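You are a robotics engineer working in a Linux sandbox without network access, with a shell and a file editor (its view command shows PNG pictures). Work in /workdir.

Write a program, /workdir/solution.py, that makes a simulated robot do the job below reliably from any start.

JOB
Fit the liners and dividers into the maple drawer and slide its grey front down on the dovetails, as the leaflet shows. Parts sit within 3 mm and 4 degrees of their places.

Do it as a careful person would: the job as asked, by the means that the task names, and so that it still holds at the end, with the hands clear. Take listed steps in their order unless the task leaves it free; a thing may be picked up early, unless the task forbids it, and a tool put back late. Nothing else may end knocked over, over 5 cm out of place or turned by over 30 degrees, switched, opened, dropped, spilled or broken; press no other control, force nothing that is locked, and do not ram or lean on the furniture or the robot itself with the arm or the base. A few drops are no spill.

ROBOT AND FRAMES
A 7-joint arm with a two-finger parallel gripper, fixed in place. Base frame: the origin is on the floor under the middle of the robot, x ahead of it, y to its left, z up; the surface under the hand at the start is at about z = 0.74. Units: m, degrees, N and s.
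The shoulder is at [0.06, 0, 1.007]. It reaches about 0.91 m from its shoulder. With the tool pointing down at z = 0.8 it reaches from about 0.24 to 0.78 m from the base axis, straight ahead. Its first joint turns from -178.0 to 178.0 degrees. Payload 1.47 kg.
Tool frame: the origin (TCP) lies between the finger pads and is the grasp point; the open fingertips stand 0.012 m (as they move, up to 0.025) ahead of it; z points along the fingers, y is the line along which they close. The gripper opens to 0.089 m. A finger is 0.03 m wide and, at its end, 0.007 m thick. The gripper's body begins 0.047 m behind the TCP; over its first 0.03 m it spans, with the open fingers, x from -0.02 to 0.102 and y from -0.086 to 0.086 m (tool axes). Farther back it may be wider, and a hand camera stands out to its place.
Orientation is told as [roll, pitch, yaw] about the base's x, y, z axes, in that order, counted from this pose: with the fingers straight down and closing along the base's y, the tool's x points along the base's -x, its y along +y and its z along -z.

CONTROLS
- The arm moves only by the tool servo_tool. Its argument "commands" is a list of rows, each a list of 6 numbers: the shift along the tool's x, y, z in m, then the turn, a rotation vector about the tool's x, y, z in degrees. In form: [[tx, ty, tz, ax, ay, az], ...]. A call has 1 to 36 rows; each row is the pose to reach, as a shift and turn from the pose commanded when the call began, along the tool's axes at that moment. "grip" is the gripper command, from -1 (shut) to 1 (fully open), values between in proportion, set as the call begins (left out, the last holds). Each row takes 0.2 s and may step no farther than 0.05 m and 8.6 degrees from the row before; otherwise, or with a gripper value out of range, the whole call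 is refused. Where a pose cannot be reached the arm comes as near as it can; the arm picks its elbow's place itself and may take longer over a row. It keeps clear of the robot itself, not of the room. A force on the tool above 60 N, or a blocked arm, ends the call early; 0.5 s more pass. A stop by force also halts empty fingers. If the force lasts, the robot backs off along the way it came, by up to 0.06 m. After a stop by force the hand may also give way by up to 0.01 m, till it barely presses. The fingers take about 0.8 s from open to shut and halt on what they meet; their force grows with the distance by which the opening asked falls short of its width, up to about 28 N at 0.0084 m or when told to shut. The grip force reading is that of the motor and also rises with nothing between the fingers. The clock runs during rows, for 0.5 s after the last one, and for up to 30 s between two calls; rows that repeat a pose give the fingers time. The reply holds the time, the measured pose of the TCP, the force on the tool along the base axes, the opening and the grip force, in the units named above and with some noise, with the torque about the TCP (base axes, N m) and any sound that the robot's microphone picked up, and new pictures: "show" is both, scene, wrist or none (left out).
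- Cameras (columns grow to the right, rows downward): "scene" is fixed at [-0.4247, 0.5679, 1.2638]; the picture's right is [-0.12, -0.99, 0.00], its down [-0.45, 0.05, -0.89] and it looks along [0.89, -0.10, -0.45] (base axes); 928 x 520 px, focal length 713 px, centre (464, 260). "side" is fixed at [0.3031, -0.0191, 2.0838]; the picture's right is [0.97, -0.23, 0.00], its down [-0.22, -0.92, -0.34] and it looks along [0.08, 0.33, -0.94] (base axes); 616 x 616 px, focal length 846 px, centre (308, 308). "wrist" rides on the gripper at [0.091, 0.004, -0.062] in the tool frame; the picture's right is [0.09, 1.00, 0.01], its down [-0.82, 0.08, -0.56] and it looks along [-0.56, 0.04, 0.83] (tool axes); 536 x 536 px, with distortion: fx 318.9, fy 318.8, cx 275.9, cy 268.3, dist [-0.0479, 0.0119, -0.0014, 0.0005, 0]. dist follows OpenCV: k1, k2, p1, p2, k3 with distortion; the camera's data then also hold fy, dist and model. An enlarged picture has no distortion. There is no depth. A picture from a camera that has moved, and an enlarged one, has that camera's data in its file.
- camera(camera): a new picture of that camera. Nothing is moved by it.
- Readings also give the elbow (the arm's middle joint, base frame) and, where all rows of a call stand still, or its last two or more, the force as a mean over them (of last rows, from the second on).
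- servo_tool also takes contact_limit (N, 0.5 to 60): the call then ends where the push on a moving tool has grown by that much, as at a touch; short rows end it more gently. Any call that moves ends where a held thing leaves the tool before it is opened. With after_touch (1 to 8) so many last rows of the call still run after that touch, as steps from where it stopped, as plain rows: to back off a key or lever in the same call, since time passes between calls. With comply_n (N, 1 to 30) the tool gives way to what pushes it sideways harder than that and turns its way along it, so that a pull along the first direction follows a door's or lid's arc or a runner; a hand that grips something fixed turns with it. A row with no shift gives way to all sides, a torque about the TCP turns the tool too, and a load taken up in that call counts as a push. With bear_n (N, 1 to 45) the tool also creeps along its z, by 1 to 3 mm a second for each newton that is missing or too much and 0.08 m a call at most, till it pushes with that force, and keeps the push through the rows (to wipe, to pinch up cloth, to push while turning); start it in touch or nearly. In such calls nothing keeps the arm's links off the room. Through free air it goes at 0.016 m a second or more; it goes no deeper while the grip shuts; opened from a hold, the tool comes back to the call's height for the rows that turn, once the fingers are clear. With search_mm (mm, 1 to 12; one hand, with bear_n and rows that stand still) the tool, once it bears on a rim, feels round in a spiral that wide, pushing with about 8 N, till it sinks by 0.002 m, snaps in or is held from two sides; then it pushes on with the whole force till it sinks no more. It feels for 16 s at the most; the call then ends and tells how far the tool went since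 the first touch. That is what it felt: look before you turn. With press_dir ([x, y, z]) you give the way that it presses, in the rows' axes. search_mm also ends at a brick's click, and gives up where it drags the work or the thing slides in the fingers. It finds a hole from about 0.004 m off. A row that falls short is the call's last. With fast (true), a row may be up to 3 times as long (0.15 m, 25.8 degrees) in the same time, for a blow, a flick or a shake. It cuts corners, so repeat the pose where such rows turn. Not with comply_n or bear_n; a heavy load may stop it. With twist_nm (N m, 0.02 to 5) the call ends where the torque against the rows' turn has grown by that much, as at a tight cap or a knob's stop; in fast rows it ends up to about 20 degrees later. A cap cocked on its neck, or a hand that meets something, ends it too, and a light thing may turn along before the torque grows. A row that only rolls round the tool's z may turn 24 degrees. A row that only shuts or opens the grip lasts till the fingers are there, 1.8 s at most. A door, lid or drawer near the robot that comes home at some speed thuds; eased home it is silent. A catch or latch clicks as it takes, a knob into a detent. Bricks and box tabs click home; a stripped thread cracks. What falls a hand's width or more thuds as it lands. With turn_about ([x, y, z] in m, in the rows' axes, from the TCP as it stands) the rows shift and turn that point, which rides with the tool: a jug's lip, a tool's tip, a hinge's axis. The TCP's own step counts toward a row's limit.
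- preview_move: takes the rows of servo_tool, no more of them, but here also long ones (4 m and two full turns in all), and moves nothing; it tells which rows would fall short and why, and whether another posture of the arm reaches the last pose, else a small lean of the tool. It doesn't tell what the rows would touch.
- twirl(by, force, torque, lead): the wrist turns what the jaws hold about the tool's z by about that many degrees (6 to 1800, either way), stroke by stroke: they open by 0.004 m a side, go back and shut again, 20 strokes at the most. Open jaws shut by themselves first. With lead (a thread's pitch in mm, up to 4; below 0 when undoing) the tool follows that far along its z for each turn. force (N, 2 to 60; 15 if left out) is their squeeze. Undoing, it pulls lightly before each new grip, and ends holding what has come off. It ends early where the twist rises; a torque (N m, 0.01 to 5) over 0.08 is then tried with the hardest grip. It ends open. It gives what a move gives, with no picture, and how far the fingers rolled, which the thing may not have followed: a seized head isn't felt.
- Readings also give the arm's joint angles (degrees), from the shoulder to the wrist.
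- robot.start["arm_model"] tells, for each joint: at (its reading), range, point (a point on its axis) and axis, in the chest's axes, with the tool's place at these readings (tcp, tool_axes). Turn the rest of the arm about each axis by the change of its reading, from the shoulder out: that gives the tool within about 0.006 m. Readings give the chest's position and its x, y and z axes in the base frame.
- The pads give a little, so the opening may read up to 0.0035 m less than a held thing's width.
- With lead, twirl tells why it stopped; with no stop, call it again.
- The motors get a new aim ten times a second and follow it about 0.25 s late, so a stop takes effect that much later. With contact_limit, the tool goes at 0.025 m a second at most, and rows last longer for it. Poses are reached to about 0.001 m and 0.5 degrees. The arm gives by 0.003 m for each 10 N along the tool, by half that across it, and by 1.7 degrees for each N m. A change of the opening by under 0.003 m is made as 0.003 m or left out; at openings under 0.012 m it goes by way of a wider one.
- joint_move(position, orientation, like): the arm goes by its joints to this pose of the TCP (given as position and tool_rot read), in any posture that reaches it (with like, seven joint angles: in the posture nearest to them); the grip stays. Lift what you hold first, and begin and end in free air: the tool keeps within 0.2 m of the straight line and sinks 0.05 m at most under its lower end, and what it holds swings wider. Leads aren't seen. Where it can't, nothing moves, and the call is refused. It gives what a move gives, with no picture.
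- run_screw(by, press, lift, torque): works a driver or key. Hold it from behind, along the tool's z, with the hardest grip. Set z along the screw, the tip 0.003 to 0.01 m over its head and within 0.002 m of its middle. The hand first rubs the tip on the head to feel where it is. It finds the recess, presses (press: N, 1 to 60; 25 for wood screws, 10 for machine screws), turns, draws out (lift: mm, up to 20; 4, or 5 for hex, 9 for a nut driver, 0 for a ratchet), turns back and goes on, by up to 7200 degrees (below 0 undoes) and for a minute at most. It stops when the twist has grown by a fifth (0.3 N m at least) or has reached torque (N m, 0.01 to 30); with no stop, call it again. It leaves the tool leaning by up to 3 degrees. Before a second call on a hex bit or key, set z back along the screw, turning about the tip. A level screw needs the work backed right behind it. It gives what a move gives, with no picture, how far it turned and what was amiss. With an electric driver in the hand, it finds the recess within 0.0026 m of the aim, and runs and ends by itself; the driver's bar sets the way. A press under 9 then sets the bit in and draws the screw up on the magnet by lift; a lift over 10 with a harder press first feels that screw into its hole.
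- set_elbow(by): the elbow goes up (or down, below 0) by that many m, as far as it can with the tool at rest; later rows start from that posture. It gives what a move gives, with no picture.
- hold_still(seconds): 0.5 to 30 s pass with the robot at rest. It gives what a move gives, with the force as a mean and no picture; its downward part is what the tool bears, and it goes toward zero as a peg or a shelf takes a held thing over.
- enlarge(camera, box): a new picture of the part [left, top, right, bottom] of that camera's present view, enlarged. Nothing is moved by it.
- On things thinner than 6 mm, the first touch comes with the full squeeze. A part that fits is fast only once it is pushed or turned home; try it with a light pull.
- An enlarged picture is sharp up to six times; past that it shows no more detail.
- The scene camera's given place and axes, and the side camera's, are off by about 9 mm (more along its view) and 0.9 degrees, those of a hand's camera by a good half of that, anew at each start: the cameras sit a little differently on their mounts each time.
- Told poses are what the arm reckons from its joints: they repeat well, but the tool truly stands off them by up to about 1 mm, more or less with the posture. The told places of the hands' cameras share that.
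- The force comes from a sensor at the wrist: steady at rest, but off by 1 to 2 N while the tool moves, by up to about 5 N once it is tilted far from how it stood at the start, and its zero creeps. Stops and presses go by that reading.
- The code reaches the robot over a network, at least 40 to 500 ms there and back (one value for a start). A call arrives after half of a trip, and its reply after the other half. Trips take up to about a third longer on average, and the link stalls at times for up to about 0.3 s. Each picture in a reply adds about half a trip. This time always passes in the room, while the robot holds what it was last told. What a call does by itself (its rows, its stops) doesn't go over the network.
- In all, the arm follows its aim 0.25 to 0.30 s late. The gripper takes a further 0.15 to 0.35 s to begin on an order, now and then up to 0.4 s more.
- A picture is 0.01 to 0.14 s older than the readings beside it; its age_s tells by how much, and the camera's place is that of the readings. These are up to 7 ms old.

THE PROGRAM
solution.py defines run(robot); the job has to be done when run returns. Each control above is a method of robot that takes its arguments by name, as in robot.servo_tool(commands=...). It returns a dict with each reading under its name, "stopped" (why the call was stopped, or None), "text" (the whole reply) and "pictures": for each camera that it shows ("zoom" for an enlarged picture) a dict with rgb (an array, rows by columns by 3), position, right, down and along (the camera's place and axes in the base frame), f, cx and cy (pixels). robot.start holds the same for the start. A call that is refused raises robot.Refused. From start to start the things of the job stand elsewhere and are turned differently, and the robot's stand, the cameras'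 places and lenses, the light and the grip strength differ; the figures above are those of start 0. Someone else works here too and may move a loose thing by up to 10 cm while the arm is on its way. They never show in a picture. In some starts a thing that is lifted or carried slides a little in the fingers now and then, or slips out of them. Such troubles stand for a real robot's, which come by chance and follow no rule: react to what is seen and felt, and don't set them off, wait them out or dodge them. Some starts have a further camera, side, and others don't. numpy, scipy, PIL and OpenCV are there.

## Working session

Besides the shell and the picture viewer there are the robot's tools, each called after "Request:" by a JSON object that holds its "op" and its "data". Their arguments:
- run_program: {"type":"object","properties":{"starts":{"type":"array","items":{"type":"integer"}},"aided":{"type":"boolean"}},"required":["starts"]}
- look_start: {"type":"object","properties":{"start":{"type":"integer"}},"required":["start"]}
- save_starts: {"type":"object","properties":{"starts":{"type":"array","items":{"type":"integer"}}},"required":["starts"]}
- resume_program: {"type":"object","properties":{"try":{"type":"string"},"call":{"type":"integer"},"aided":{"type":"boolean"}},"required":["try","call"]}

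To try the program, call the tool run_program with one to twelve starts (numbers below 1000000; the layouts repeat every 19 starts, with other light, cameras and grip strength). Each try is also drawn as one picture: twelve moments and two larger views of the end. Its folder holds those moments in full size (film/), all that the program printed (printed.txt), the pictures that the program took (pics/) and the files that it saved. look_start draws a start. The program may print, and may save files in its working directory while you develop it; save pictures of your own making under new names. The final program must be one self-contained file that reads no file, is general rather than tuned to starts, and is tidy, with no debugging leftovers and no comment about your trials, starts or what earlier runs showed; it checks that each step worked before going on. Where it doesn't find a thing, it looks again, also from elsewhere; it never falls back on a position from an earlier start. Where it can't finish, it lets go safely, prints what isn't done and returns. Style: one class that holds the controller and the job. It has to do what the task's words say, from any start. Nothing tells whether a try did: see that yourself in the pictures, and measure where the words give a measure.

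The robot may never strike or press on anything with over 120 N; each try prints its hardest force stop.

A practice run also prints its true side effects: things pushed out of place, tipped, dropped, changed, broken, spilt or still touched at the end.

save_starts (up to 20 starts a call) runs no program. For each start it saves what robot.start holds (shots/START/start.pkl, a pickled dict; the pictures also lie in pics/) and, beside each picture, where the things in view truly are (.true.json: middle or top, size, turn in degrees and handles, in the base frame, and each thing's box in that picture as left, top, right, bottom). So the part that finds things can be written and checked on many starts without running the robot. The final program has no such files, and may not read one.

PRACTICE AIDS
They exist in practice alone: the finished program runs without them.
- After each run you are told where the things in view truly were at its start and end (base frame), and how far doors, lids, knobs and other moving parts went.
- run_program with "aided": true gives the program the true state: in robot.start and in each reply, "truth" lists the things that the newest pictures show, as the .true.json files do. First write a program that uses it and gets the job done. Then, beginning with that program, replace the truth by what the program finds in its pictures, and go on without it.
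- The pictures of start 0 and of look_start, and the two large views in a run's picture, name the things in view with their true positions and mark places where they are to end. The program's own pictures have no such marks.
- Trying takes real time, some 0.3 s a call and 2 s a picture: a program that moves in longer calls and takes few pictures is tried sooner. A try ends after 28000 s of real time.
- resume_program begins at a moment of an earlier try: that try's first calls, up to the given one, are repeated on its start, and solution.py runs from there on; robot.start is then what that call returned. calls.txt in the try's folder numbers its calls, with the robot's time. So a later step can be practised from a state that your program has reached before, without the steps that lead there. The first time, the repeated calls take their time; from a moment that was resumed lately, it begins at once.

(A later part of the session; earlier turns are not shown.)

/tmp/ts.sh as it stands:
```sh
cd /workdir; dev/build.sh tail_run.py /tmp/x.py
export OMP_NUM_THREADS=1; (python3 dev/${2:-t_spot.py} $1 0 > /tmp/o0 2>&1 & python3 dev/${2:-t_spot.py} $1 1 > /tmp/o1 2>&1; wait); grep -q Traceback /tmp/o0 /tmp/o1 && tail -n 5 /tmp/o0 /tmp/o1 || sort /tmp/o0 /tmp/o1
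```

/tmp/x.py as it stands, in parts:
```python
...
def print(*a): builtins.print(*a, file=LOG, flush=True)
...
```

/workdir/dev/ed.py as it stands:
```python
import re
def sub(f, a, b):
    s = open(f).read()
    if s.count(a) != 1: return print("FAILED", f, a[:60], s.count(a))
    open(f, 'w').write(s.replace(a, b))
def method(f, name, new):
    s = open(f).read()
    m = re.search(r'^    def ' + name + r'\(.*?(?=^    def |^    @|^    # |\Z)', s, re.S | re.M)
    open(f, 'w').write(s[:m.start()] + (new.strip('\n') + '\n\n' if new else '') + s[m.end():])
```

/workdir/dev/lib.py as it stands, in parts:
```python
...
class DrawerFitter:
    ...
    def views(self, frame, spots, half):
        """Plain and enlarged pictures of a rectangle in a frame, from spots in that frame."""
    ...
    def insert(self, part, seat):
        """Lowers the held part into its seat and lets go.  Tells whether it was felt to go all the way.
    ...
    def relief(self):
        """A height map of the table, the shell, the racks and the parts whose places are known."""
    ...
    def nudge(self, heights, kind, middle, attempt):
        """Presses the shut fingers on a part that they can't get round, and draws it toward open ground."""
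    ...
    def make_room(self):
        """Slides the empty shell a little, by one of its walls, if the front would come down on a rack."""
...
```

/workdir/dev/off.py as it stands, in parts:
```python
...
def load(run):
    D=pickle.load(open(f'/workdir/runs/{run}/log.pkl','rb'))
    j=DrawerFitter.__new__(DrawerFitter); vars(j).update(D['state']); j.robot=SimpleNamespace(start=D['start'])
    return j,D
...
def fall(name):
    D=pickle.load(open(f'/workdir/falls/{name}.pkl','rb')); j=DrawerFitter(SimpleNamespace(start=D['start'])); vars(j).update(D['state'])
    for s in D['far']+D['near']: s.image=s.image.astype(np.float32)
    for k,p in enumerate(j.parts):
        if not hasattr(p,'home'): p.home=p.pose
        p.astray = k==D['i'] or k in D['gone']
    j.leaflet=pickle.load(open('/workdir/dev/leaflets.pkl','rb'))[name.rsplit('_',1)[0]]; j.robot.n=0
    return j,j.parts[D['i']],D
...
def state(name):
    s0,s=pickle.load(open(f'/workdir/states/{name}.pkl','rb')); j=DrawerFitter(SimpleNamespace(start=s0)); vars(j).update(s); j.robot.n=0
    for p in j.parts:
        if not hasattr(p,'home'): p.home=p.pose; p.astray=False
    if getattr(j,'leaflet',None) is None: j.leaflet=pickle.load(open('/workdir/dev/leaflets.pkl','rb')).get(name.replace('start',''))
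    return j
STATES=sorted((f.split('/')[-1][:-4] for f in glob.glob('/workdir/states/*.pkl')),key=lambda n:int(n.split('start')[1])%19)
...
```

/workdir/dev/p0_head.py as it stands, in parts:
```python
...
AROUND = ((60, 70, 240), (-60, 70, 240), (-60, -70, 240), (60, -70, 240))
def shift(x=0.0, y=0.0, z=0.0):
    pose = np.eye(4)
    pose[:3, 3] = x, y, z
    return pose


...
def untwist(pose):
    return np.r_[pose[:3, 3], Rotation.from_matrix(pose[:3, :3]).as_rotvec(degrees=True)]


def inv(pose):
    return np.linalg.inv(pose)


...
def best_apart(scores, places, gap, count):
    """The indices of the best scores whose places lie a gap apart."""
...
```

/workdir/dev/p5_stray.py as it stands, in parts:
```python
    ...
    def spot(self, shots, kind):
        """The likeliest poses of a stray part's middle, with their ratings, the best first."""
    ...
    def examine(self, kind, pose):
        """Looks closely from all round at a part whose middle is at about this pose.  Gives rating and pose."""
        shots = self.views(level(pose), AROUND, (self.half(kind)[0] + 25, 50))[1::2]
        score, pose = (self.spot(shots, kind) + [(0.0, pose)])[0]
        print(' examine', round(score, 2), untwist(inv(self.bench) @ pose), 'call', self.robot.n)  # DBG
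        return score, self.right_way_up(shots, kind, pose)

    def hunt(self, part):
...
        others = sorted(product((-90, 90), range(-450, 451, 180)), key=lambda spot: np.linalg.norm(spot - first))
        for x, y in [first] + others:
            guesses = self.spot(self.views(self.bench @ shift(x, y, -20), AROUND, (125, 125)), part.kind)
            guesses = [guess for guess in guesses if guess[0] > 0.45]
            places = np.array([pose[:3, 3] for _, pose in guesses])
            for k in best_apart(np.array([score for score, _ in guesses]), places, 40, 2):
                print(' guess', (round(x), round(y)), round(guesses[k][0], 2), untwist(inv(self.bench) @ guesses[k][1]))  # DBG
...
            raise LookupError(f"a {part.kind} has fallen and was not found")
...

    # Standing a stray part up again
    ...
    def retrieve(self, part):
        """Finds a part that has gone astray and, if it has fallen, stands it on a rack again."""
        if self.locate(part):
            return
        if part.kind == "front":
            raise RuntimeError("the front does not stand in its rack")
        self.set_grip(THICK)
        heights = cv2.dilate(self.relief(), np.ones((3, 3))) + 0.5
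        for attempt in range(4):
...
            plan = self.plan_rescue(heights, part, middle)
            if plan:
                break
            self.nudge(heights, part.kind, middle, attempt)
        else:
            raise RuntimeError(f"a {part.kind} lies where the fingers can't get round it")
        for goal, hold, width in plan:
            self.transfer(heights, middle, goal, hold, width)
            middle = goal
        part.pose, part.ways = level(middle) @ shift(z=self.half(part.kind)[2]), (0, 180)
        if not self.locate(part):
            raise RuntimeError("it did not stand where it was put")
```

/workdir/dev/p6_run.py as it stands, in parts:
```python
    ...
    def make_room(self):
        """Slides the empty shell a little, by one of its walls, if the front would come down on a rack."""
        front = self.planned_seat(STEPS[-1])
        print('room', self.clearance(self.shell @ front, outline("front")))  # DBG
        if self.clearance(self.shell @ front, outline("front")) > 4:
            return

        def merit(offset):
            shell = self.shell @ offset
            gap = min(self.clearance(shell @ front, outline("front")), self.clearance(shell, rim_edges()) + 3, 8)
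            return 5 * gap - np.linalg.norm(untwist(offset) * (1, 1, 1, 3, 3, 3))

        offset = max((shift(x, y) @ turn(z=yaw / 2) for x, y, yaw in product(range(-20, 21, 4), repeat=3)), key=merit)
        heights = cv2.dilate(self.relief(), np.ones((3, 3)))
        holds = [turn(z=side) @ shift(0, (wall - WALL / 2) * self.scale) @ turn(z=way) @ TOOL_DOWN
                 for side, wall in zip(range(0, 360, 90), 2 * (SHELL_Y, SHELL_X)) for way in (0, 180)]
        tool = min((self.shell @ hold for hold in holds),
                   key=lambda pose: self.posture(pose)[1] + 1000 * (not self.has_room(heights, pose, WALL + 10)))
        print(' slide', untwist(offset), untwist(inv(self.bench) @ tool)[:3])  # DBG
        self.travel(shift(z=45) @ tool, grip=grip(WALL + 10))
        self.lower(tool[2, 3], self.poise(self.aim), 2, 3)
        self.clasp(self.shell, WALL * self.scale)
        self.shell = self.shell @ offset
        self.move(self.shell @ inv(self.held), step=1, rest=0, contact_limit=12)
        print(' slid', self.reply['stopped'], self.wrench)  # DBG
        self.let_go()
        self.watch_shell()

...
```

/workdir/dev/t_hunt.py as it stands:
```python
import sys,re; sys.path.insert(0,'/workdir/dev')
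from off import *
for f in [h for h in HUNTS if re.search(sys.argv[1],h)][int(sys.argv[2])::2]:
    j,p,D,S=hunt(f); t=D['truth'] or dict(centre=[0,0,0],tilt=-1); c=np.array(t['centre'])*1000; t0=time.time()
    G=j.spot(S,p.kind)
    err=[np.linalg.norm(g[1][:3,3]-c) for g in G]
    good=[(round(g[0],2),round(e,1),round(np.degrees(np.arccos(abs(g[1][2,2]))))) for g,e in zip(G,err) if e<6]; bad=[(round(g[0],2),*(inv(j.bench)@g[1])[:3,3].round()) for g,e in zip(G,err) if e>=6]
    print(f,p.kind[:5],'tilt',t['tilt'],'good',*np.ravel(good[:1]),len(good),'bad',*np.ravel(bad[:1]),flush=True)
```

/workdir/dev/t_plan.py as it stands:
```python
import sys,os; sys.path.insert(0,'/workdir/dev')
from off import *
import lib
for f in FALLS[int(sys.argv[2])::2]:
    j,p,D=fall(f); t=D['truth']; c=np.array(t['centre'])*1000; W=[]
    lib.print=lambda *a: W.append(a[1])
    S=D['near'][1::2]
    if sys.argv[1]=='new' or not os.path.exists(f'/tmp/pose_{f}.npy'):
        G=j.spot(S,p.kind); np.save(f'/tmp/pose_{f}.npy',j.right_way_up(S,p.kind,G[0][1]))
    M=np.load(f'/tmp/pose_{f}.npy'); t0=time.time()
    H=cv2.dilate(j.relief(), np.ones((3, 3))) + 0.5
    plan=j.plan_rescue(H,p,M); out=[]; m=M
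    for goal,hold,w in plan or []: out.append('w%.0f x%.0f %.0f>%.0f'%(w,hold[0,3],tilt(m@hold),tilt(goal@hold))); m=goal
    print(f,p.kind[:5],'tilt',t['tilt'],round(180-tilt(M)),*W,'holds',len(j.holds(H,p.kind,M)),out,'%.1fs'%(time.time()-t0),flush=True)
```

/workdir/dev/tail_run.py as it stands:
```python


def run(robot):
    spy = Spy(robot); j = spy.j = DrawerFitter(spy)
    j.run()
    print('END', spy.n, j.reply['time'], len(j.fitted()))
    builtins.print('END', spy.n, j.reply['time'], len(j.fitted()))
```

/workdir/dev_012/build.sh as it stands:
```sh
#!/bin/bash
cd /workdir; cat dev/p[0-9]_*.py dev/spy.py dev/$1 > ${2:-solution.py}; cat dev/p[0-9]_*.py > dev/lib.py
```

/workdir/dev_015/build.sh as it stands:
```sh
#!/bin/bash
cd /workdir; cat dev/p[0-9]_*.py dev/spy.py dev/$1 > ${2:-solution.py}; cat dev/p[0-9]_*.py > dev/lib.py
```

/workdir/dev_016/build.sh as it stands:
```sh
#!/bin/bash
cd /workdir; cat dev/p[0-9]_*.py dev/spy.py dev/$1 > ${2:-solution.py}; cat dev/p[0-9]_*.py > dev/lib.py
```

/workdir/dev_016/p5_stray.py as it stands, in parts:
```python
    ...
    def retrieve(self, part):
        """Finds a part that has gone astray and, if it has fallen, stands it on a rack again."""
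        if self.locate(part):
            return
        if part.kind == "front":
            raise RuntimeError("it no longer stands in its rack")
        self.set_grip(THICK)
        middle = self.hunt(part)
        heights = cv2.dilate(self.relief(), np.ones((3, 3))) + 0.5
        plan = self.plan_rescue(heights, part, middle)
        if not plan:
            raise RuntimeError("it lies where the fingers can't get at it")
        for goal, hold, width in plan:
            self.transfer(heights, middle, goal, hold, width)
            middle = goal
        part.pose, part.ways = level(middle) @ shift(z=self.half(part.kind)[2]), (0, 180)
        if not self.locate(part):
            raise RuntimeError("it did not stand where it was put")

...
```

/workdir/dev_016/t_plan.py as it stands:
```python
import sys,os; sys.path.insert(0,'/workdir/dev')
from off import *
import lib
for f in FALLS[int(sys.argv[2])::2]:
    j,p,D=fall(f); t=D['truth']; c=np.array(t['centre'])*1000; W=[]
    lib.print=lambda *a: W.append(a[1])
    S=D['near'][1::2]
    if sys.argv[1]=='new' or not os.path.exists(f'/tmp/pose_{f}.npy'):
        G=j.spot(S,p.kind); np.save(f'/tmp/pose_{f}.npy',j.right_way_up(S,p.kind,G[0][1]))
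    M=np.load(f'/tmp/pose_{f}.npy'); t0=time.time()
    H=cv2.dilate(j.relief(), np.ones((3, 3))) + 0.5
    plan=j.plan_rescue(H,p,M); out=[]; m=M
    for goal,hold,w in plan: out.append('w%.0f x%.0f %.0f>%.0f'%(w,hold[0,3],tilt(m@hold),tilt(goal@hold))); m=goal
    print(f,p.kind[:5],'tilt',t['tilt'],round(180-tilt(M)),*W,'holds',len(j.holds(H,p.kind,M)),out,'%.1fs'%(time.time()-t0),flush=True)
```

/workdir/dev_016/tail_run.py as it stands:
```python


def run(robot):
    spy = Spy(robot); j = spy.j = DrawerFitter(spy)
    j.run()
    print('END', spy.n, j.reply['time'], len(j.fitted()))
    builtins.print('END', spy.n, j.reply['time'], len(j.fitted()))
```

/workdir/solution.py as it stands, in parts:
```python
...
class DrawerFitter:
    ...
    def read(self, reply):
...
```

```bash
cd /workdir/dev && time bash /tmp/ts.sh far t_hunt.py
```

```text
016_3_0137_far side  tilt 0 good 0.54 0.8 1.0 5 bad 0.58 -16.0 101.0 -18.0
016_3_0560_far short tilt 79 good 0.69 1.1 78.0 19 bad 0.39 -60.0 -142.0 5.0
016_4_0318_far short tilt 90 good 0.66 2.4 89.0 5 bad 0.57 138.0 -243.0 -43.0
016_4_0366_far short tilt 90 good 0 bad 0.53 106.0 12.0 -22.0
016_4_0401_far short tilt 90 good 0 bad 0.7 99.0 6.0 -25.0
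016_4_0447_far short tilt 90 good 0 bad 0.46 188.0 14.0 7.0
016_4_0483_far short tilt 90 good 0 bad 0.5 193.0 12.0 4.0
016_4_0520_far short tilt 90 good 0.57 3.2 89.0 3 bad 0.59 114.0 9.0 -24.0
016_4_0557_far short tilt 90 good 0.67 0.2 90.0 5 bad 0.66 203.0 -174.0 -3.0
016_4_0594_far short tilt 90 good 0.7 1.6 90.0 15 bad 0.43 118.0 -297.0 -48.0
real	0m53.830s
user	1m38.695s
sys	0m1.503s
```

```bash
cd /workdir/dev && grep -n "PW\|PF\|PK\|PP\|PN\b" p[0-9]_*.py; cat > /tmp/e1.py <<'E'
from ed import *
method('p5_stray.py','hunt','''    def hunt(self, part):
        """Searches the bench for a part, outward from where it was last.  Gives the pose of its middle."""
        first, best = (inv(self.bench) @ self.last_seen)[:2, 3], (0.0, None)
        others = sorted(product((-90, 90), range(-450, 451, 180)), key=lambda spot: np.linalg.norm(spot - first))
        for x, y in [first] + others:
            guesses = self.spot(self.views(self.bench @ shift(x, y, -20), AROUND, (125, 125)), part.kind)
            guesses = [guess for guess in guesses if guess[0] > 0.45]
            places = np.array([pose[:3, 3] for _, pose in guesses])
            for k in best_apart(np.array([score for score, _ in guesses]), places, 40, 2):
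                print(' guess', (round(x), round(y)), round(guesses[k][0], 2), untwist(inv(self.bench) @ guesses[k][1]))  # DBG
                best = max(best, self.examine(part.kind, guesses[k][1]), key=lambda found: found[0])
                if best[0] > 0.65:
                    return best[1]
        if best[0] < 0.56:
            raise LookupError(f"a {part.kind} has fallen and was not found")
        return best[1]
''')
sub('p5_stray.py','middle = self.hunt(part)','middle = self.last_seen = self.hunt(part)')
sub('t_plan.py','for goal,hold,w in plan:','for goal,hold,w in plan or []:')
E
PYTHONPATH=. python3 /tmp/e1.py; sed -n '/def hunt/,/# Standing/p' p5_stray.py | tail -n 8; time bash /tmp/ts.sh new t_plan.py
```

```text
                best = max(best, self.examine(part.kind, guesses[k][1]), key=lambda found: found[0])
                if best[0] > 0.65:
                    return best[1]
        if best[0] < 0.56:
            raise LookupError(f"a {part.kind} has fallen and was not found")
        return best[1]

    # Standing a stray part up again
013_21_0 short tilt 0 179 holds 92 ['w9 x0 1>0'] 1.9s
013_24_0 long  tilt 25 25 [3.31 0.29] holds 0 [] 1.8s
014_19_0 long  tilt 90 90 [6.36 0.38] holds 10 ['w49 x-83 0>75', 'w10 x-34 15>75'] 5.5s
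014_19_1 cross tilt 55 54 [ 8.85 -8.18] holds 28 ['w10 x60 54>0'] 3.0s
014_19_2 short tilt 90 91 holds 46 ['w53 x0 29>60'] 3.4s
014_22_0 long  tilt 3 4 [-0.03  1.24] holds 143 ['w9 x1 11>15'] 0.8s
014_22_1 cross tilt 49 48 [-5.49  5.62] holds 17 ['w9 x92 52>15'] 1.6s
014_22_2 short tilt 90 90 holds 2 [] 5.5s
014_25_0 short tilt 90 90 holds 23 [] 3.2s
014_26_0 side  tilt 139 139 holds 1 ['w9 x-118 50>60', 'w9 x-16 45>45'] 3.5s
014_27_0 long  tilt 90 91 [0.33 4.03] holds 56 ['w47 x-12 15>75', 'w9 x-9 45>45'] 1.7s
014_27_1 cross tilt 78 77 [-5.63  6.66] holds 116 ['w47 x11 33>60', 'w9 x-12 45>45'] 2.6s
014_27_2 short tilt 0 7 holds 8 ['w9 x-0 7>0'] 1.4s
014_28_0 cross tilt 4 5 [-5.21  0.86] holds 92 ['w10 x4 26>30'] 0.6s
014_28_1 short tilt 90 90 holds 0 [] 14.8s
014_30_0 long  tilt 90 82 [4.03 0.32] holds 1 ['w46 x-102 16>75', 'w9 x-9 45>45'] 2.1s
014_30_1 cross tilt 80 79 [-5.56  7.05] holds 80 ['w46 x11 30>60', 'w9 x16 45>45'] 2.4s
014_30_2 short tilt 66 66 holds 12 ['w50 x0 10>60'] 0.7s
014_35_0 long  tilt 0 1 [ 2.11 -0.13] holds 141 ['w10 x-0 1>0'] 1.3s
014_35_1 cross tilt 0 1 [-5.07  0.08] holds 109 ['w10 x7 1>0'] 1.9s
014_35_2 short tilt 82 98 holds 3 [] 1.7s
014_36_0 long  tilt 100 100 [ 3.59 -1.1 ] holds 169 ['w47 x4 43>45', 'w9 x40 30>60'] 3.7s
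014_36_1 cross tilt 90 90 [-5.23  5.78] holds 0 [] 2.8s
014_36_2 short tilt 91 99 holds 0 [] 16.2s
014_37_0 side  tilt 0 179 holds 190 ['w10 x0 1>0'] 1.4s
014_8_0 short tilt 90 90 holds 41 ['w47 x-12 15>75', 'w9 x-6 30>60'] 2.5s
014_9_0 short tilt 0 88 holds 0 [] 2.7s
real	2m23.866s
user	4m41.675s
sys	0m1.107s
```

```bash
cd /workdir/dev && cat > t_nudge.py <<'E'
import sys,os; sys.path.insert(0,'/workdir/dev')
from off import *
import lib
for f in ['013_24_0','014_22_2','014_25_0','014_28_1','014_35_2','014_36_1'][int(sys.argv[2])::2]:
    j,p,D=fall(f); M=np.load(f'/tmp/pose_{f}.npy'); t0=time.time()
    H=cv2.dilate(j.relief(), np.ones((3, 3))) + 0.5
    def stop(*a,**k): raise StopIteration
    j.travel=stop; W=[]; lib.print=lambda *a: W.append(a)
    try: j.nudge(H,p.kind,M,0)
    except (StopIteration,RuntimeError) as e: print(f,p.kind,untwist(inv(j.bench)@M).round(),repr(e),W,'%.1fs'%(time.time()-t0),flush=True)
E
cat > t_room.py <<'E'
import sys,os; sys.path.insert(0,'/workdir/dev')
from off import *
import lib
for f in STATES[int(sys.argv[2])::2]:
    j=state(f); t0=time.time()
    if j.leaflet is None: continue
    def stop(*a,**k): raise StopIteration
    j.travel=stop; W=[]; lib.print=lambda *a: W.extend(a)
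    try: j.make_room()
    except StopIteration: pass
    print('%02d'%(int(f.split('start')[1])%19),f,*[np.round(w,1) if not isinstance(w,str) else w for w in W],'%.1fs'%(time.time()-t0),flush=True)
E
bash /tmp/ts.sh x t_nudge.py; bash /tmp/ts.sh x t_room.py | awk '$4<14'
```

```text
013_24_0 long divider [   2. -142.  -30.    0.   38.  174.] StopIteration() [(' nudge', -97, 0, 90, 'call', 0)] 0.0s
014_22_2 short divider [ 229. -242.  -49.  -78.  -54.   54.] StopIteration() [(' nudge', -105, 20, 180, 'call', 0)] 2.9s
014_25_0 short divider [  22. -279.  -44.  -36.  106. -106.] StopIteration() [(' nudge', 131, 0, 0, 'call', 0)] 0.0s
014_28_1 short divider [ 367. -310.  -51.  -61.  -81.   82.] RuntimeError("a short divider lies where the fingers can't get at it") [] 0.9s
014_35_2 short divider [ 133. -254.  -48.  -46.  107.  -93.] StopIteration() [(' nudge', 13, 0, 90, 'call', 0)] 0.0s
014_36_1 cross divider [-10. 152. -36. -89.  14.  -5.] StopIteration() [(' nudge', 32, 0, 180, 'call', 0)] 0.1s
01 015_start20 room 8.1 0.0s
01 016_start1 room 7.4 0.0s
03 014_start22 room 10.8 0.0s
03 015_start22 room 10.4 0.0s
03 016_start3 room 10.3 0.0s
07 014_start26 room 3.4  slide [0. 4. 0. 0. 0. 2.] [ 85.3 -23.8   7.4] 2.5s
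07 015_start26 room 3.6  slide [0. 4. 0. 0. 0. 2.] [ 85.4 -23.1   7.4] 2.5s
08 014_start27 room 12.3 0.0s
08 015_start27 room 12.1 0.0s
09 014_start28 room 8.4 0.0s
09 014_start9 room 6.9 0.0s
09 015_start28 room 7.8 0.0s
10 015_start29 room 6.2 0.0s
13 016_start13 room -9.3  slide [ 0.  8.  0.  0.  0. -4.] [ -13.1 -113.5    7.6] 2.4s
17 014_start36 room 10.2 0.0s
17 016_start17 room 9.9 0.0s
```

```bash
cd /workdir/dev && sed -i 's/outline("front")) > 4:/outline("front")) > 2.5:/' p6_run.py && ./build.sh tail_run.py && python3 -c "import ast;ast.parse(open('/workdir/solution.py').read())" && rm -rf ../dev_017 && mkdir ../dev_017 && cp p[0-9]_*.py ../dev_017/ && df -h /workdir | tail -n 1 && du -sh /workdir/runs && ls /workdir/runs | tail -n 3
```

```text
/dev/vda        252G   12G   70G  15% /
8.9G	/workdir/runs
016_start3
016_start4
016_start5
```

Request:
{"op": "run_program", "data": {"starts": [0,13,32,18,37,7,31,33,34,35,36,38], "aided": true}}

```text
start 0: the program ran to its end; ended at 980 s after 456 calls; force stops 0; side effects: none; picture: runs/017_start0/film.png
truly, at the start (base frame, m): open drawer shell middle [0.403, 0.441, 0.772], turned -40.0 degrees; grey drawer front middle [0.19, 0.721, 0.798], turned -139.0 degrees; side liner middle [0.595, 0.251, 0.771], turned -139.0 degrees; end liner middle [0.255, 0.645, 0.771], turned 41.0 degrees; side liner middle [0.307, 0.585, 0.771], turned -139.0 degrees; end liner middle [0.577, 0.29, 0.771], turned -139.0 degrees; long divider middle [0.543, 0.311, 0.771], turned 41.0 degrees; long divider middle [0.229, 0.675, 0.771], turned -139.0 degrees; long divider middle [0.621, 0.221, 0.771], turned -139.0 degrees; cross divider middle [0.281, 0.615, 0.771], turned -139.0 degrees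; short divider middle [0.558, 0.101, 0.771], turned 41.0 degrees; short divider middle [0.616, 0.152, 0.771], turned 38.0 degrees; short divider middle [0.685, 0.211, 0.771], turned 41.0 degrees; short divider middle [0.749, 0.266, 0.771], turned 41.0 degrees; drawer leaflet middle [0.631, 0.621, 0.873], turned -45.0 degrees; black lead plug middle [0.724, 0.08, 0.746], turned -66.0 degrees
truly, at the end (base frame, m): open drawer shell middle [0.402, 0.44, 0.772], turned -40.0 degrees; grey drawer front middle [0.19, 0.721, 0.798], turned -139.0 degrees; side liner middle [0.316, 0.518, 0.775], turned -130.0 degrees; end liner middle [0.473, 0.525, 0.775], turned 140.0 degrees; side liner middle [0.495, 0.369, 0.775], turned 50.0 degrees; end liner middle [0.338, 0.362, 0.775], turned -40.0 degrees; long divider middle [0.361, 0.481, 0.775], turned 50.0 degrees; long divider middle [0.45, 0.406, 0.775], turned 50.0 degrees; long divider middle [0.405, 0.443, 0.775], turned 50.0 degrees; cross divider middle [0.438, 0.483, 0.775], turned -40.0 degrees; short divider middle [0.428, 0.424, 0.775], turned -39.0 degrees; short divider middle [0.35, 0.422, 0.775], turned 140.0 degrees; short divider middle [0.339, 0.499, 0.775], turned 140.0 degrees; short divider middle [0.44, 0.348, 0.775], turned -40.0 degrees; drawer leaflet middle [0.631, 0.621, 0.873], turned -45.0 degrees
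END 456 979.8 12

start 13: the program ran to its end; ended at 1420 s after 617 calls; force stops 0; side effects: none; picture: runs/017_start13/film.png
truly, at the start (base frame, m): open drawer shell middle [0.386, 0.232, 0.766], turned -143.0 degrees; grey drawer front middle [0.264, 0.55, 0.792], turned -149.0 degrees; side liner middle [0.576, 0.015, 0.765], turned -149.0 degrees; end liner middle [0.348, 0.395, 0.765], turned 31.0 degrees; side liner middle [0.536, 0.081, 0.765], turned 31.0 degrees; end liner middle [0.308, 0.461, 0.765], turned -149.0 degrees; long divider middle [0.328, 0.428, 0.765], turned 31.0 degrees; long divider middle [0.596, -0.018, 0.765], turned 31.0 degrees; long divider middle [0.556, 0.048, 0.765], turned -149.0 degrees; cross divider middle [0.285, 0.494, 0.765], turned -149.0 degrees; short divider middle [0.515, -0.123, 0.765], turned 31.0 degrees; short divider middle [0.586, -0.081, 0.765], turned 31.0 degrees; short divider middle [0.656, -0.038, 0.765], turned 31.0 degrees; short divider middle [0.727, 0.004, 0.765], turned 31.0 degrees; drawer leaflet middle [0.613, 0.411, 0.868], turned -55.0 degrees
truly, at the end (base frame, m): open drawer shell middle [0.387, 0.222, 0.766], turned -146.0 degrees; grey drawer front middle [0.31, 0.338, 0.786], turned -146.0 degrees; side liner middle [0.294, 0.155, 0.769], turned -56.0 degrees; end liner middle [0.447, 0.133, 0.769], turned 34.0 degrees; side liner middle [0.484, 0.282, 0.769], turned 124.0 degrees; end liner middle [0.332, 0.305, 0.769], turned -146.0 degrees; long divider middle [0.437, 0.25, 0.769], turned -56.0 degrees; long divider middle [0.39, 0.218, 0.769], turned -56.0 degrees; long divider middle [0.343, 0.187, 0.769], turned -56.0 degrees; cross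 divider middle [0.418, 0.177, 0.769], turned -146.0 degrees; short divider middle [0.291, 0.213, 0.769], turned 34.0 degrees; short divider middle [0.366, 0.203, 0.769], turned 34.0 degrees; short divider middle [0.385, 0.276, 0.769], turned 34.0 degrees; short divider middle [0.46, 0.266, 0.769], turned 34.0 degrees; drawer leaflet middle [0.613, 0.411, 0.868], turned -55.0 degrees
END 617 1420.0 13

start 32: the program ran to its end; ended at 1180 s after 487 calls; force stops 0; side effects: none; picture: runs/017_start32/film.png
truly, at the start (base frame, m): open drawer shell middle [0.386, 0.232, 0.766], turned -143.0 degrees; grey drawer front middle [0.264, 0.55, 0.792], turned -149.0 degrees; side liner middle [0.576, 0.015, 0.765], turned -149.0 degrees; end liner middle [0.348, 0.395, 0.765], turned 31.0 degrees; side liner middle [0.536, 0.081, 0.765], turned 31.0 degrees; end liner middle [0.308, 0.461, 0.765], turned -149.0 degrees; long divider middle [0.328, 0.428, 0.765], turned 31.0 degrees; long divider middle [0.596, -0.018, 0.765], turned 31.0 degrees; long divider middle [0.556, 0.048, 0.765], turned -149.0 degrees; cross divider middle [0.285, 0.494, 0.765], turned -149.0 degrees; short divider middle [0.515, -0.123, 0.765], turned 31.0 degrees; short divider middle [0.586, -0.081, 0.765], turned 31.0 degrees; short divider middle [0.656, -0.038, 0.765], turned 31.0 degrees; short divider middle [0.727, 0.004, 0.765], turned 31.0 degrees; black lead plug middle [0.643, -0.189, 0.741], turned -13.0 degrees; black lead middle [0.63, -0.29, 0.738]
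truly, at the end (base frame, m): open drawer shell middle [0.393, 0.226, 0.766], turned -148.0 degrees; grey drawer front middle [0.318, 0.343, 0.786], turned -147.0 degrees; side liner middle [0.298, 0.161, 0.769], turned -58.0 degrees; end liner middle [0.451, 0.135, 0.769], turned 32.0 degrees; side liner middle [0.491, 0.283, 0.769], turned 122.0 degrees; end liner middle [0.34, 0.309, 0.769], turned -148.0 degrees; long divider middle [0.396, 0.222, 0.769], turned -58.0 degrees; long divider middle [0.347, 0.192, 0.769], turned -58.0 degrees; long divider middle [0.444, 0.253, 0.769], turned -58.0 degrees; cross divider middle [0.423, 0.18, 0.769], turned -148.0 degrees; short divider middle [0.297, 0.219, 0.769], turned 32.0 degrees; short divider middle [0.372, 0.208, 0.769], turned 32.0 degrees; short divider middle [0.393, 0.281, 0.769], turned 32.0 degrees; short divider middle [0.468, 0.268, 0.769], turned 32.0 degrees; drawer leaflet middle [0.613, 0.411, 0.868], turned -55.0 degrees
END 487 1179.1 13

start 18: the program ran to its end; ended at 947 s after 410 calls; force stops 0; side effects: none; picture: runs/017_start18/film.png
truly, at the start (base frame, m): open drawer shell middle [0.409, -0.061, 0.775], turned 172.0 degrees; grey drawer front middle [0.511, 0.291, 0.8], turned 168.0 degrees; side liner middle [0.476, 0.12, 0.774], turned -12.0 degrees; end liner middle [0.491, 0.195, 0.774], turned -12.0 degrees; side liner middle [0.483, 0.158, 0.774], turned -12.0 degrees; end liner middle [0.386, -0.314, 0.774], turned 168.0 degrees; long divider middle [0.401, -0.239, 0.774], turned -12.0 degrees; long divider middle [0.394, -0.277, 0.774], turned -12.0 degrees; long divider middle [0.499, 0.233, 0.774], turned 168.0 degrees; cross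 divider middle [0.378, -0.352, 0.774], turned -12.0 degrees; short divider middle [0.249, -0.375, 0.774], turned -12.0 degrees; short divider middle [0.321, -0.39, 0.774], turned -11.0 degrees; short divider middle [0.409, -0.408, 0.774], turned -12.0 degrees; short divider middle [0.483, -0.423, 0.774], turned -14.0 degrees; drawer leaflet middle [0.7, -0.154, 0.877], turned -102.0 degrees
truly, at the end (base frame, m): open drawer shell middle [0.411, -0.061, 0.775], turned 172.0 degrees; grey drawer front middle [0.43, 0.075, 0.795], turned 172.0 degrees; side liner middle [0.298, -0.049, 0.778], turned -98.0 degrees; end liner middle [0.396, -0.167, 0.778], turned -8.0 degrees; side liner middle [0.522, -0.082, 0.778], turned 82.0 degrees; end liner middle [0.425, 0.036, 0.778], turned 172.0 degrees; long divider middle [0.411, -0.066, 0.778], turned -98.0 degrees; long divider middle [0.467, -0.074, 0.778], turned -98.0 degrees; long divider middle [0.355, -0.058, 0.778], turned -98.0 degrees; cross divider middle [0.403, -0.115, 0.778], turned -8.0 degrees; short divider middle [0.333, -0.004, 0.778], turned 171.0 degrees; short divider middle [0.382, -0.062, 0.778], turned -9.0 degrees; short divider middle [0.447, -0.02, 0.778], turned -8.0 degrees; short divider middle [0.495, -0.078, 0.778], turned -8.0 degrees; drawer leaflet middle [0.7, -0.154, 0.877], turned -102.0 degrees; black lead plug middle [0.367, -0.503, 0.75], turned -86.0 degrees
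END 410 947.0 13

start 37: the program ran to its end; ended at 934 s after 414 calls; force stops 0; side effects: none; picture: runs/017_start37/film.png
truly, at the start (base frame, m): open drawer shell middle [0.409, -0.061, 0.775], turned 172.0 degrees; grey drawer front middle [0.511, 0.291, 0.8], turned 168.0 degrees; side liner middle [0.476, 0.12, 0.774], turned -12.0 degrees; end liner middle [0.491, 0.195, 0.774], turned -12.0 degrees; side liner middle [0.483, 0.158, 0.774], turned -12.0 degrees; end liner middle [0.386, -0.314, 0.774], turned 168.0 degrees; long divider middle [0.401, -0.239, 0.774], turned -12.0 degrees; long divider middle [0.394, -0.277, 0.774], turned -12.0 degrees; long divider middle [0.499, 0.233, 0.774], turned 168.0 degrees; cross divider middle [0.378, -0.352, 0.774], turned -12.0 degrees; short divider middle [0.249, -0.375, 0.774], turned -12.0 degrees; short divider middle [0.321, -0.39, 0.774], turned -11.0 degrees; short divider middle [0.409, -0.408, 0.774], turned -12.0 degrees; short divider middle [0.483, -0.423, 0.774], turned -14.0 degrees
truly, at the end (base frame, m): open drawer shell middle [0.409, -0.061, 0.775], turned 172.0 degrees; grey drawer front middle [0.429, 0.076, 0.795], turned 172.0 degrees; side liner middle [0.296, -0.049, 0.778], turned -98.0 degrees; end liner middle [0.393, -0.167, 0.778], turned -8.0 degrees; side liner middle [0.521, -0.082, 0.778], turned 82.0 degrees; end liner middle [0.424, 0.037, 0.778], turned 172.0 degrees; long divider middle [0.409, -0.065, 0.778], turned -99.0 degrees; long divider middle [0.465, -0.074, 0.778], turned -99.0 degrees; long divider middle [0.353, -0.057, 0.778], turned -99.0 degrees; cross divider middle [0.401, -0.115, 0.778], turned -8.0 degrees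; short divider middle [0.332, -0.003, 0.778], turned 172.0 degrees; short divider middle [0.381, -0.061, 0.778], turned -8.0 degrees; short divider middle [0.444, -0.02, 0.778], turned -9.0 degrees; short divider middle [0.493, -0.078, 0.778], turned -9.0 degrees; drawer leaflet middle [0.7, -0.154, 0.877], turned -102.0 degrees
END 414 933.6 13

start 7: the program ran to its end; ended at 1949 s after 950 calls; force stops 2, the hardest at 61 N; side effects: none; picture: runs/017_start7/film.png
truly, at the start (base frame, m): open drawer shell middle [0.484, 0.008, 0.779], turned -111.0 degrees; grey drawer front middle [0.538, 0.369, 0.805], turned 171.0 degrees; side liner middle [0.51, 0.198, 0.778], turned -9.0 degrees; end liner middle [0.523, 0.274, 0.778], turned -9.0 degrees; side liner middle [0.516, 0.236, 0.778], turned -9.0 degrees; end liner middle [0.529, 0.311, 0.778], turned -9.0 degrees; long divider middle [0.451, -0.165, 0.778], turned -9.0 degrees; long divider middle [0.445, -0.202, 0.778], turned -9.0 degrees; long divider middle [0.439, -0.24, 0.778], turned -9.0 degrees; cross divider middle [0.433, -0.278, 0.778], turned -9.0 degrees; short divider middle [0.305, -0.305, 0.778], turned -9.0 degrees; short divider middle [0.385, -0.318, 0.778], turned -9.0 degrees; short divider middle [0.465, -0.331, 0.778], turned -9.0 degrees; short divider middle [0.539, -0.344, 0.778], turned -10.0 degrees; black lead middle [0.315, -0.459, 0.751]; black lead plug middle [0.43, -0.438, 0.755], turned -94.0 degrees
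truly, at the end (base frame, m): open drawer shell middle [0.485, 0.006, 0.779], turned -111.0 degrees; grey drawer front middle [0.539, 0.379, 0.802], turned 171.0 degrees; side liner middle [0.529, 0.11, 0.782], turned 159.0 degrees; end liner middle [0.393, 0.041, 0.782], turned -111.0 degrees; side liner middle [0.449, -0.1, 0.782], turned -21.0 degrees; end liner middle [0.584, -0.032, 0.782], turned 69.0 degrees; long divider middle [0.469, -0.048, 0.782], turned -21.0 degrees; long divider middle [0.489, 0.005, 0.782], turned -21.0 degrees; long divider middle [0.509, 0.057, 0.782], turned -21.0 degrees; cross divider middle [0.535, -0.013, 0.782], turned 69.0 degrees; short divider middle [0.479, -0.021, 0.782], turned -111.0 degrees; short divider middle [0.413, -0.057, 0.782], turned 70.0 degrees; short divider middle [0.453, 0.048, 0.782], turned 69.0 degrees; short divider middle [0.519, 0.083, 0.782], turned 69.0 degrees
END 950 1948.2 12

start 31: the program ran to its end; ended at 1057 s after 468 calls; force stops 0; side effects: none; picture: runs/017_start31/film.png
truly, at the start (base frame, m): open drawer shell middle [0.399, 0.118, 0.766], turned -77.0 degrees; grey drawer front middle [0.33, 0.482, 0.793], turned -166.0 degrees; side liner middle [0.374, 0.307, 0.765], turned 14.0 degrees; end liner middle [0.364, 0.346, 0.765], turned -166.0 degrees; side liner middle [0.355, 0.384, 0.765], turned -166.0 degrees; end liner middle [0.345, 0.423, 0.765], turned 14.0 degrees; long divider middle [0.463, -0.043, 0.765], turned 14.0 degrees; long divider middle [0.473, -0.081, 0.765], turned 14.0 degrees; long divider middle [0.482, -0.12, 0.765], turned 14.0 degrees; cross divider middle [0.492, -0.158, 0.765], turned 14.0 degrees; short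 divider middle [0.382, -0.238, 0.765], turned 14.0 degrees; short divider middle [0.464, -0.217, 0.765], turned 14.0 degrees; short divider middle [0.546, -0.196, 0.765], turned 14.0 degrees; short divider middle [0.628, -0.175, 0.765], turned 14.0 degrees; black lead middle [0.451, -0.383, 0.737]; black lead plug middle [0.533, -0.319, 0.74], turned -95.0 degrees
truly, at the end (base frame, m): open drawer shell middle [0.399, 0.118, 0.766], turned -77.0 degrees; grey drawer front middle [0.26, 0.086, 0.787], turned -77.0 degrees; side liner middle [0.43, 0.004, 0.769], turned 13.0 degrees; end liner middle [0.3, 0.095, 0.769], turned -77.0 degrees; side liner middle [0.377, 0.233, 0.769], turned -167.0 degrees; end liner middle [0.507, 0.142, 0.769], turned 103.0 degrees; long divider middle [0.417, 0.062, 0.769], turned 13.0 degrees; long divider middle [0.403, 0.119, 0.769], turned 13.0 degrees; long divider middle [0.39, 0.176, 0.769], turned 13.0 degrees; cross divider middle [0.454, 0.13, 0.769], turned 103.0 degrees; short divider middle [0.373, 0.022, 0.769], turned -77.0 degrees; short divider middle [0.41, 0.091, 0.769], turned 103.0 degrees; short divider middle [0.346, 0.136, 0.769], turned -77.0 degrees; short divider middle [0.384, 0.204, 0.769], turned 103.0 degrees; drawer leaflet middle [0.69, 0.129, 0.867], turned -81.0 degrees
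END 468 1056.4 13

start 33: the program ran to its end; ended at 1009 s after 453 calls; force stops 0; side effects: none; picture: runs/017_start33/film.png
truly, at the start (base frame, m): open drawer shell middle [0.488, 0.245, 0.765], turned -76.0 degrees; grey drawer front middle [0.423, 0.606, 0.789], turned -168.0 degrees; side liner middle [0.562, -0.032, 0.764], turned 12.0 degrees; end liner middle [0.459, 0.44, 0.764], turned 12.0 degrees; side liner middle [0.436, 0.55, 0.764], turned 12.0 degrees; end liner middle [0.554, 0.004, 0.764], turned 12.0 degrees; long divider middle [0.444, 0.513, 0.764], turned 12.0 degrees; long divider middle [0.546, 0.041, 0.764], turned 12.0 degrees; long divider middle [0.538, 0.077, 0.764], turned 12.0 degrees; cross divider middle [0.451, 0.477, 0.764], turned 12.0 degrees; short divider middle [0.456, -0.103, 0.764], turned 12.0 degrees; short divider middle [0.534, -0.086, 0.764], turned 12.0 degrees; short divider middle [0.611, -0.069, 0.764], turned 12.0 degrees; short divider middle [0.689, -0.052, 0.764], turned 12.0 degrees
truly, at the end (base frame, m): open drawer shell middle [0.489, 0.244, 0.765], turned -76.0 degrees; grey drawer front middle [0.358, 0.212, 0.784], turned -76.0 degrees; side liner middle [0.467, 0.352, 0.767], turned -166.0 degrees; end liner middle [0.59, 0.269, 0.767], turned 104.0 degrees; side liner middle [0.519, 0.138, 0.767], turned 14.0 degrees; end liner middle [0.396, 0.221, 0.767], turned -76.0 degrees; long divider middle [0.506, 0.191, 0.767], turned 14.0 degrees; long divider middle [0.493, 0.245, 0.767], turned 14.0 degrees; long divider middle [0.48, 0.299, 0.767], turned 14.0 degrees; cross divider middle [0.54, 0.256, 0.767], turned 104.0 degrees; short divider middle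 [0.466, 0.153, 0.767], turned -76.0 degrees; short divider middle [0.5, 0.218, 0.767], turned 103.0 degrees; short divider middle [0.439, 0.261, 0.767], turned 104.0 degrees; short divider middle [0.473, 0.325, 0.767], turned 103.0 degrees; drawer leaflet middle [0.752, 0.333, 0.867], turned -81.0 degrees
END 453 1008.6 13

start 34: the program ran to its end; ended at 1296 s after 599 calls; force stops 0; side effects: none; picture: runs/017_start34/film.png
truly, at the start (base frame, m): open drawer shell middle [0.439, 0.08, 0.777], turned -170.0 degrees; grey drawer front middle [0.382, 0.455, 0.803], turned -171.0 degrees; side liner middle [0.411, 0.279, 0.776], turned 9.0 degrees; end liner middle [0.398, 0.356, 0.776], turned 9.0 degrees; side liner middle [0.392, 0.395, 0.776], turned 9.0 degrees; end liner middle [0.404, 0.317, 0.776], turned 9.0 degrees; long divider middle [0.489, -0.196, 0.776], turned 9.0 degrees; long divider middle [0.476, -0.118, 0.776], turned 9.0 degrees; long divider middle [0.483, -0.157, 0.776], turned 9.0 degrees; cross divider middle [0.47, -0.079, 0.776], turned 9.0 degrees; short divider middle [0.374, -0.265, 0.776], turned 9.0 degrees; short divider middle [0.449, -0.253, 0.776], turned 9.0 degrees; short divider middle [0.539, -0.237, 0.776], turned 9.0 degrees; short divider middle [0.621, -0.224, 0.776], turned 9.0 degrees; drawer leaflet middle [0.687, 0.177, 0.879], turned -77.0 degrees
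truly, at the end (base frame, m): open drawer shell middle [0.442, 0.082, 0.777], turned -170.0 degrees; grey drawer front middle [0.418, 0.221, 0.798], turned -171.0 degrees; side liner middle [0.557, 0.097, 0.78], turned 100.0 degrees; end liner middle [0.425, 0.181, 0.78], turned -170.0 degrees; side liner middle [0.328, 0.058, 0.78], turned -80.0 degrees; end liner middle [0.461, -0.026, 0.78], turned 10.0 degrees; long divider middle [0.443, 0.078, 0.78], turned -80.0 degrees; long divider middle [0.386, 0.069, 0.78], turned -81.0 degrees; long divider middle [0.5, 0.088, 0.78], turned -80.0 degrees; cross divider middle [0.451, 0.028, 0.78], turned 10.0 degrees; short divider middle [0.349, 0.114, 0.78], turned 10.0 degrees; short divider middle [0.415, 0.074, 0.78], turned 10.0 degrees; short divider middle [0.464, 0.134, 0.78], turned 10.0 degrees; short divider middle [0.529, 0.093, 0.78], turned 9.0 degrees; drawer leaflet middle [0.687, 0.177, 0.879], turned -77.0 degrees
END 599 1295.2 13

start 35: the program ran to its end; ended at 1127 s after 575 calls; force stops 0; side effects: none; picture: runs/017_start35/film.png
truly, at the start (base frame, m): open drawer shell middle [0.42, -0.03, 0.768], turned 171.0 degrees; grey drawer front middle [0.532, 0.336, 0.794], turned 167.0 degrees; side liner middle [0.408, -0.191, 0.767], turned -13.0 degrees; end liner middle [0.507, 0.196, 0.767], turned 167.0 degrees; side liner middle [0.398, -0.23, 0.767], turned -13.0 degrees; end liner middle [0.38, -0.307, 0.767], turned 167.0 degrees; long divider middle [0.509, 0.238, 0.767], turned -13.0 degrees; long divider middle [0.49, 0.161, 0.767], turned 167.0 degrees; long divider middle [0.389, -0.268, 0.767], turned -13.0 degrees; cross divider middle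 [0.518, 0.276, 0.767], turned 167.0 degrees; short divider middle [0.246, -0.326, 0.767], turned -13.0 degrees; short divider middle [0.328, -0.346, 0.767], turned -13.0 degrees; short divider middle [0.41, -0.365, 0.767], turned -13.0 degrees; short divider middle [0.492, -0.384, 0.767], turned -13.0 degrees; drawer leaflet middle [0.701, -0.051, 0.869], turned -103.0 degrees
truly, at the end (base frame, m): open drawer shell middle [0.421, -0.027, 0.768], turned 171.0 degrees; grey drawer front middle [0.443, 0.114, 0.788], turned 171.0 degrees; side liner middle [0.304, -0.013, 0.771], turned -99.0 degrees; end liner middle [0.403, -0.136, 0.771], turned -9.0 degrees; side liner middle [0.536, -0.049, 0.771], turned 81.0 degrees; end liner middle [0.437, 0.073, 0.771], turned 171.0 degrees; long divider middle [0.42, -0.031, 0.771], turned -99.0 degrees; long divider middle [0.477, -0.04, 0.771], turned -99.0 degrees; long divider middle [0.362, -0.022, 0.771], turned -99.0 degrees; cross divider middle [0.411, -0.082, 0.771], turned 171.0 degrees; short divider middle [0.342, 0.034, 0.771], turned -9.0 degrees; short divider middle [0.391, -0.026, 0.771], turned -9.0 degrees; short divider middle [0.456, 0.016, 0.771], turned -9.0 degrees; short divider middle [0.506, -0.044, 0.771], turned -9.0 degrees; drawer leaflet middle [0.701, -0.051, 0.869], turned -103.0 degrees
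END 575 1126.3 13

start 36: the program ran to its end; ended at 918 s after 402 calls; force stops 0; side effects: none; picture: runs/017_start36/film.png
truly, at the start (base frame, m): open drawer shell middle [0.212, 0.473, 0.777], turned -134.0 degrees; grey drawer front middle [-0.085, 0.668, 0.802], turned -122.0 degrees; side liner middle [0.06, 0.575, 0.776], turned 58.0 degrees; end liner middle [-0.004, 0.616, 0.776], turned 58.0 degrees; side liner middle [0.435, 0.337, 0.776], turned 58.0 degrees; end liner middle [-0.036, 0.636, 0.776], turned 58.0 degrees; long divider middle [0.371, 0.377, 0.776], turned 58.0 degrees; long divider middle [0.403, 0.357, 0.776], turned 58.0 degrees; long divider middle [0.467, 0.316, 0.776], turned -122.0 degrees; cross divider middle [0.028, 0.596, 0.776], turned -122.0 degrees; short divider middle [0.441, 0.186, 0.776], turned 56.0 degrees; short divider middle [0.486, 0.257, 0.776], turned 58.0 degrees; short divider middle [0.529, 0.325, 0.776], turned 58.0 degrees; short divider middle [0.572, 0.393, 0.776], turned 58.0 degrees
truly, at the end (base frame, m): open drawer shell middle [0.212, 0.473, 0.777], turned -134.0 degrees; grey drawer front middle [0.114, 0.568, 0.796], turned -134.0 degrees; side liner middle [0.137, 0.389, 0.779], turned -44.0 degrees; end liner middle [0.142, 0.541, 0.779], turned -134.0 degrees; side liner middle [0.293, 0.55, 0.779], turned 136.0 degrees; end liner middle [0.288, 0.399, 0.779], turned 46.0 degrees; long divider middle [0.215, 0.47, 0.779], turned -44.0 degrees; long divider middle [0.176, 0.43, 0.779], turned -44.0 degrees; long divider middle [0.253, 0.51, 0.779], turned -44.0 degrees; cross divider middle [0.25, 0.435, 0.779], turned -134.0 degrees; short divider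 middle [0.122, 0.445, 0.779], turned 46.0 degrees; short divider middle [0.195, 0.45, 0.779], turned 46.0 degrees; short divider middle [0.198, 0.524, 0.779], turned 47.0 degrees; short divider middle [0.273, 0.53, 0.779], turned 46.0 degrees; drawer leaflet middle [0.323, 0.736, 0.879], turned -33.0 degrees
END 402 917.8 13

start 38: the program ran to its end; ended at 1127 s after 466 calls; force stops 0; side effects: none; picture: runs/017_start38/film.png
truly, at the start (base frame, m): open drawer shell middle [0.403, 0.441, 0.772], turned -40.0 degrees; grey drawer front middle [0.19, 0.721, 0.798], turned -139.0 degrees; side liner middle [0.595, 0.251, 0.771], turned -139.0 degrees; end liner middle [0.255, 0.645, 0.771], turned 41.0 degrees; side liner middle [0.307, 0.585, 0.771], turned -139.0 degrees; end liner middle [0.577, 0.29, 0.771], turned -139.0 degrees; long divider middle [0.543, 0.311, 0.771], turned 41.0 degrees; long divider middle [0.229, 0.675, 0.771], turned -139.0 degrees; long divider middle [0.621, 0.221, 0.771], turned -139.0 degrees; cross divider middle [0.281, 0.615, 0.771], turned -139.0 degrees; short divider middle [0.558, 0.101, 0.771], turned 41.0 degrees; short divider middle [0.616, 0.152, 0.771], turned 38.0 degrees; short divider middle [0.685, 0.211, 0.771], turned 41.0 degrees; short divider middle [0.749, 0.266, 0.771], turned 41.0 degrees
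truly, at the end (base frame, m): open drawer shell middle [0.402, 0.441, 0.772], turned -40.0 degrees; grey drawer front middle [0.19, 0.721, 0.798], turned -139.0 degrees; side liner middle [0.316, 0.52, 0.775], turned -130.0 degrees; end liner middle [0.474, 0.525, 0.775], turned 140.0 degrees; side liner middle [0.495, 0.369, 0.775], turned 50.0 degrees; end liner middle [0.337, 0.364, 0.775], turned -40.0 degrees; long divider middle [0.361, 0.483, 0.775], turned 50.0 degrees; long divider middle [0.45, 0.407, 0.775], turned 50.0 degrees; long divider middle [0.406, 0.445, 0.775], turned 50.0 degrees; cross divider middle [0.439, 0.484, 0.775], turned -40.0 degrees; short divider middle [0.428, 0.426, 0.775], turned -41.0 degrees; short divider middle [0.351, 0.424, 0.775], turned 140.0 degrees; short divider middle [0.339, 0.501, 0.775], turned 140.0 degrees; short divider middle [0.439, 0.349, 0.775], turned -40.0 degrees; drawer leaflet middle [0.631, 0.621, 0.873], turned -45.0 degrees
END 466 1126.7 12
```

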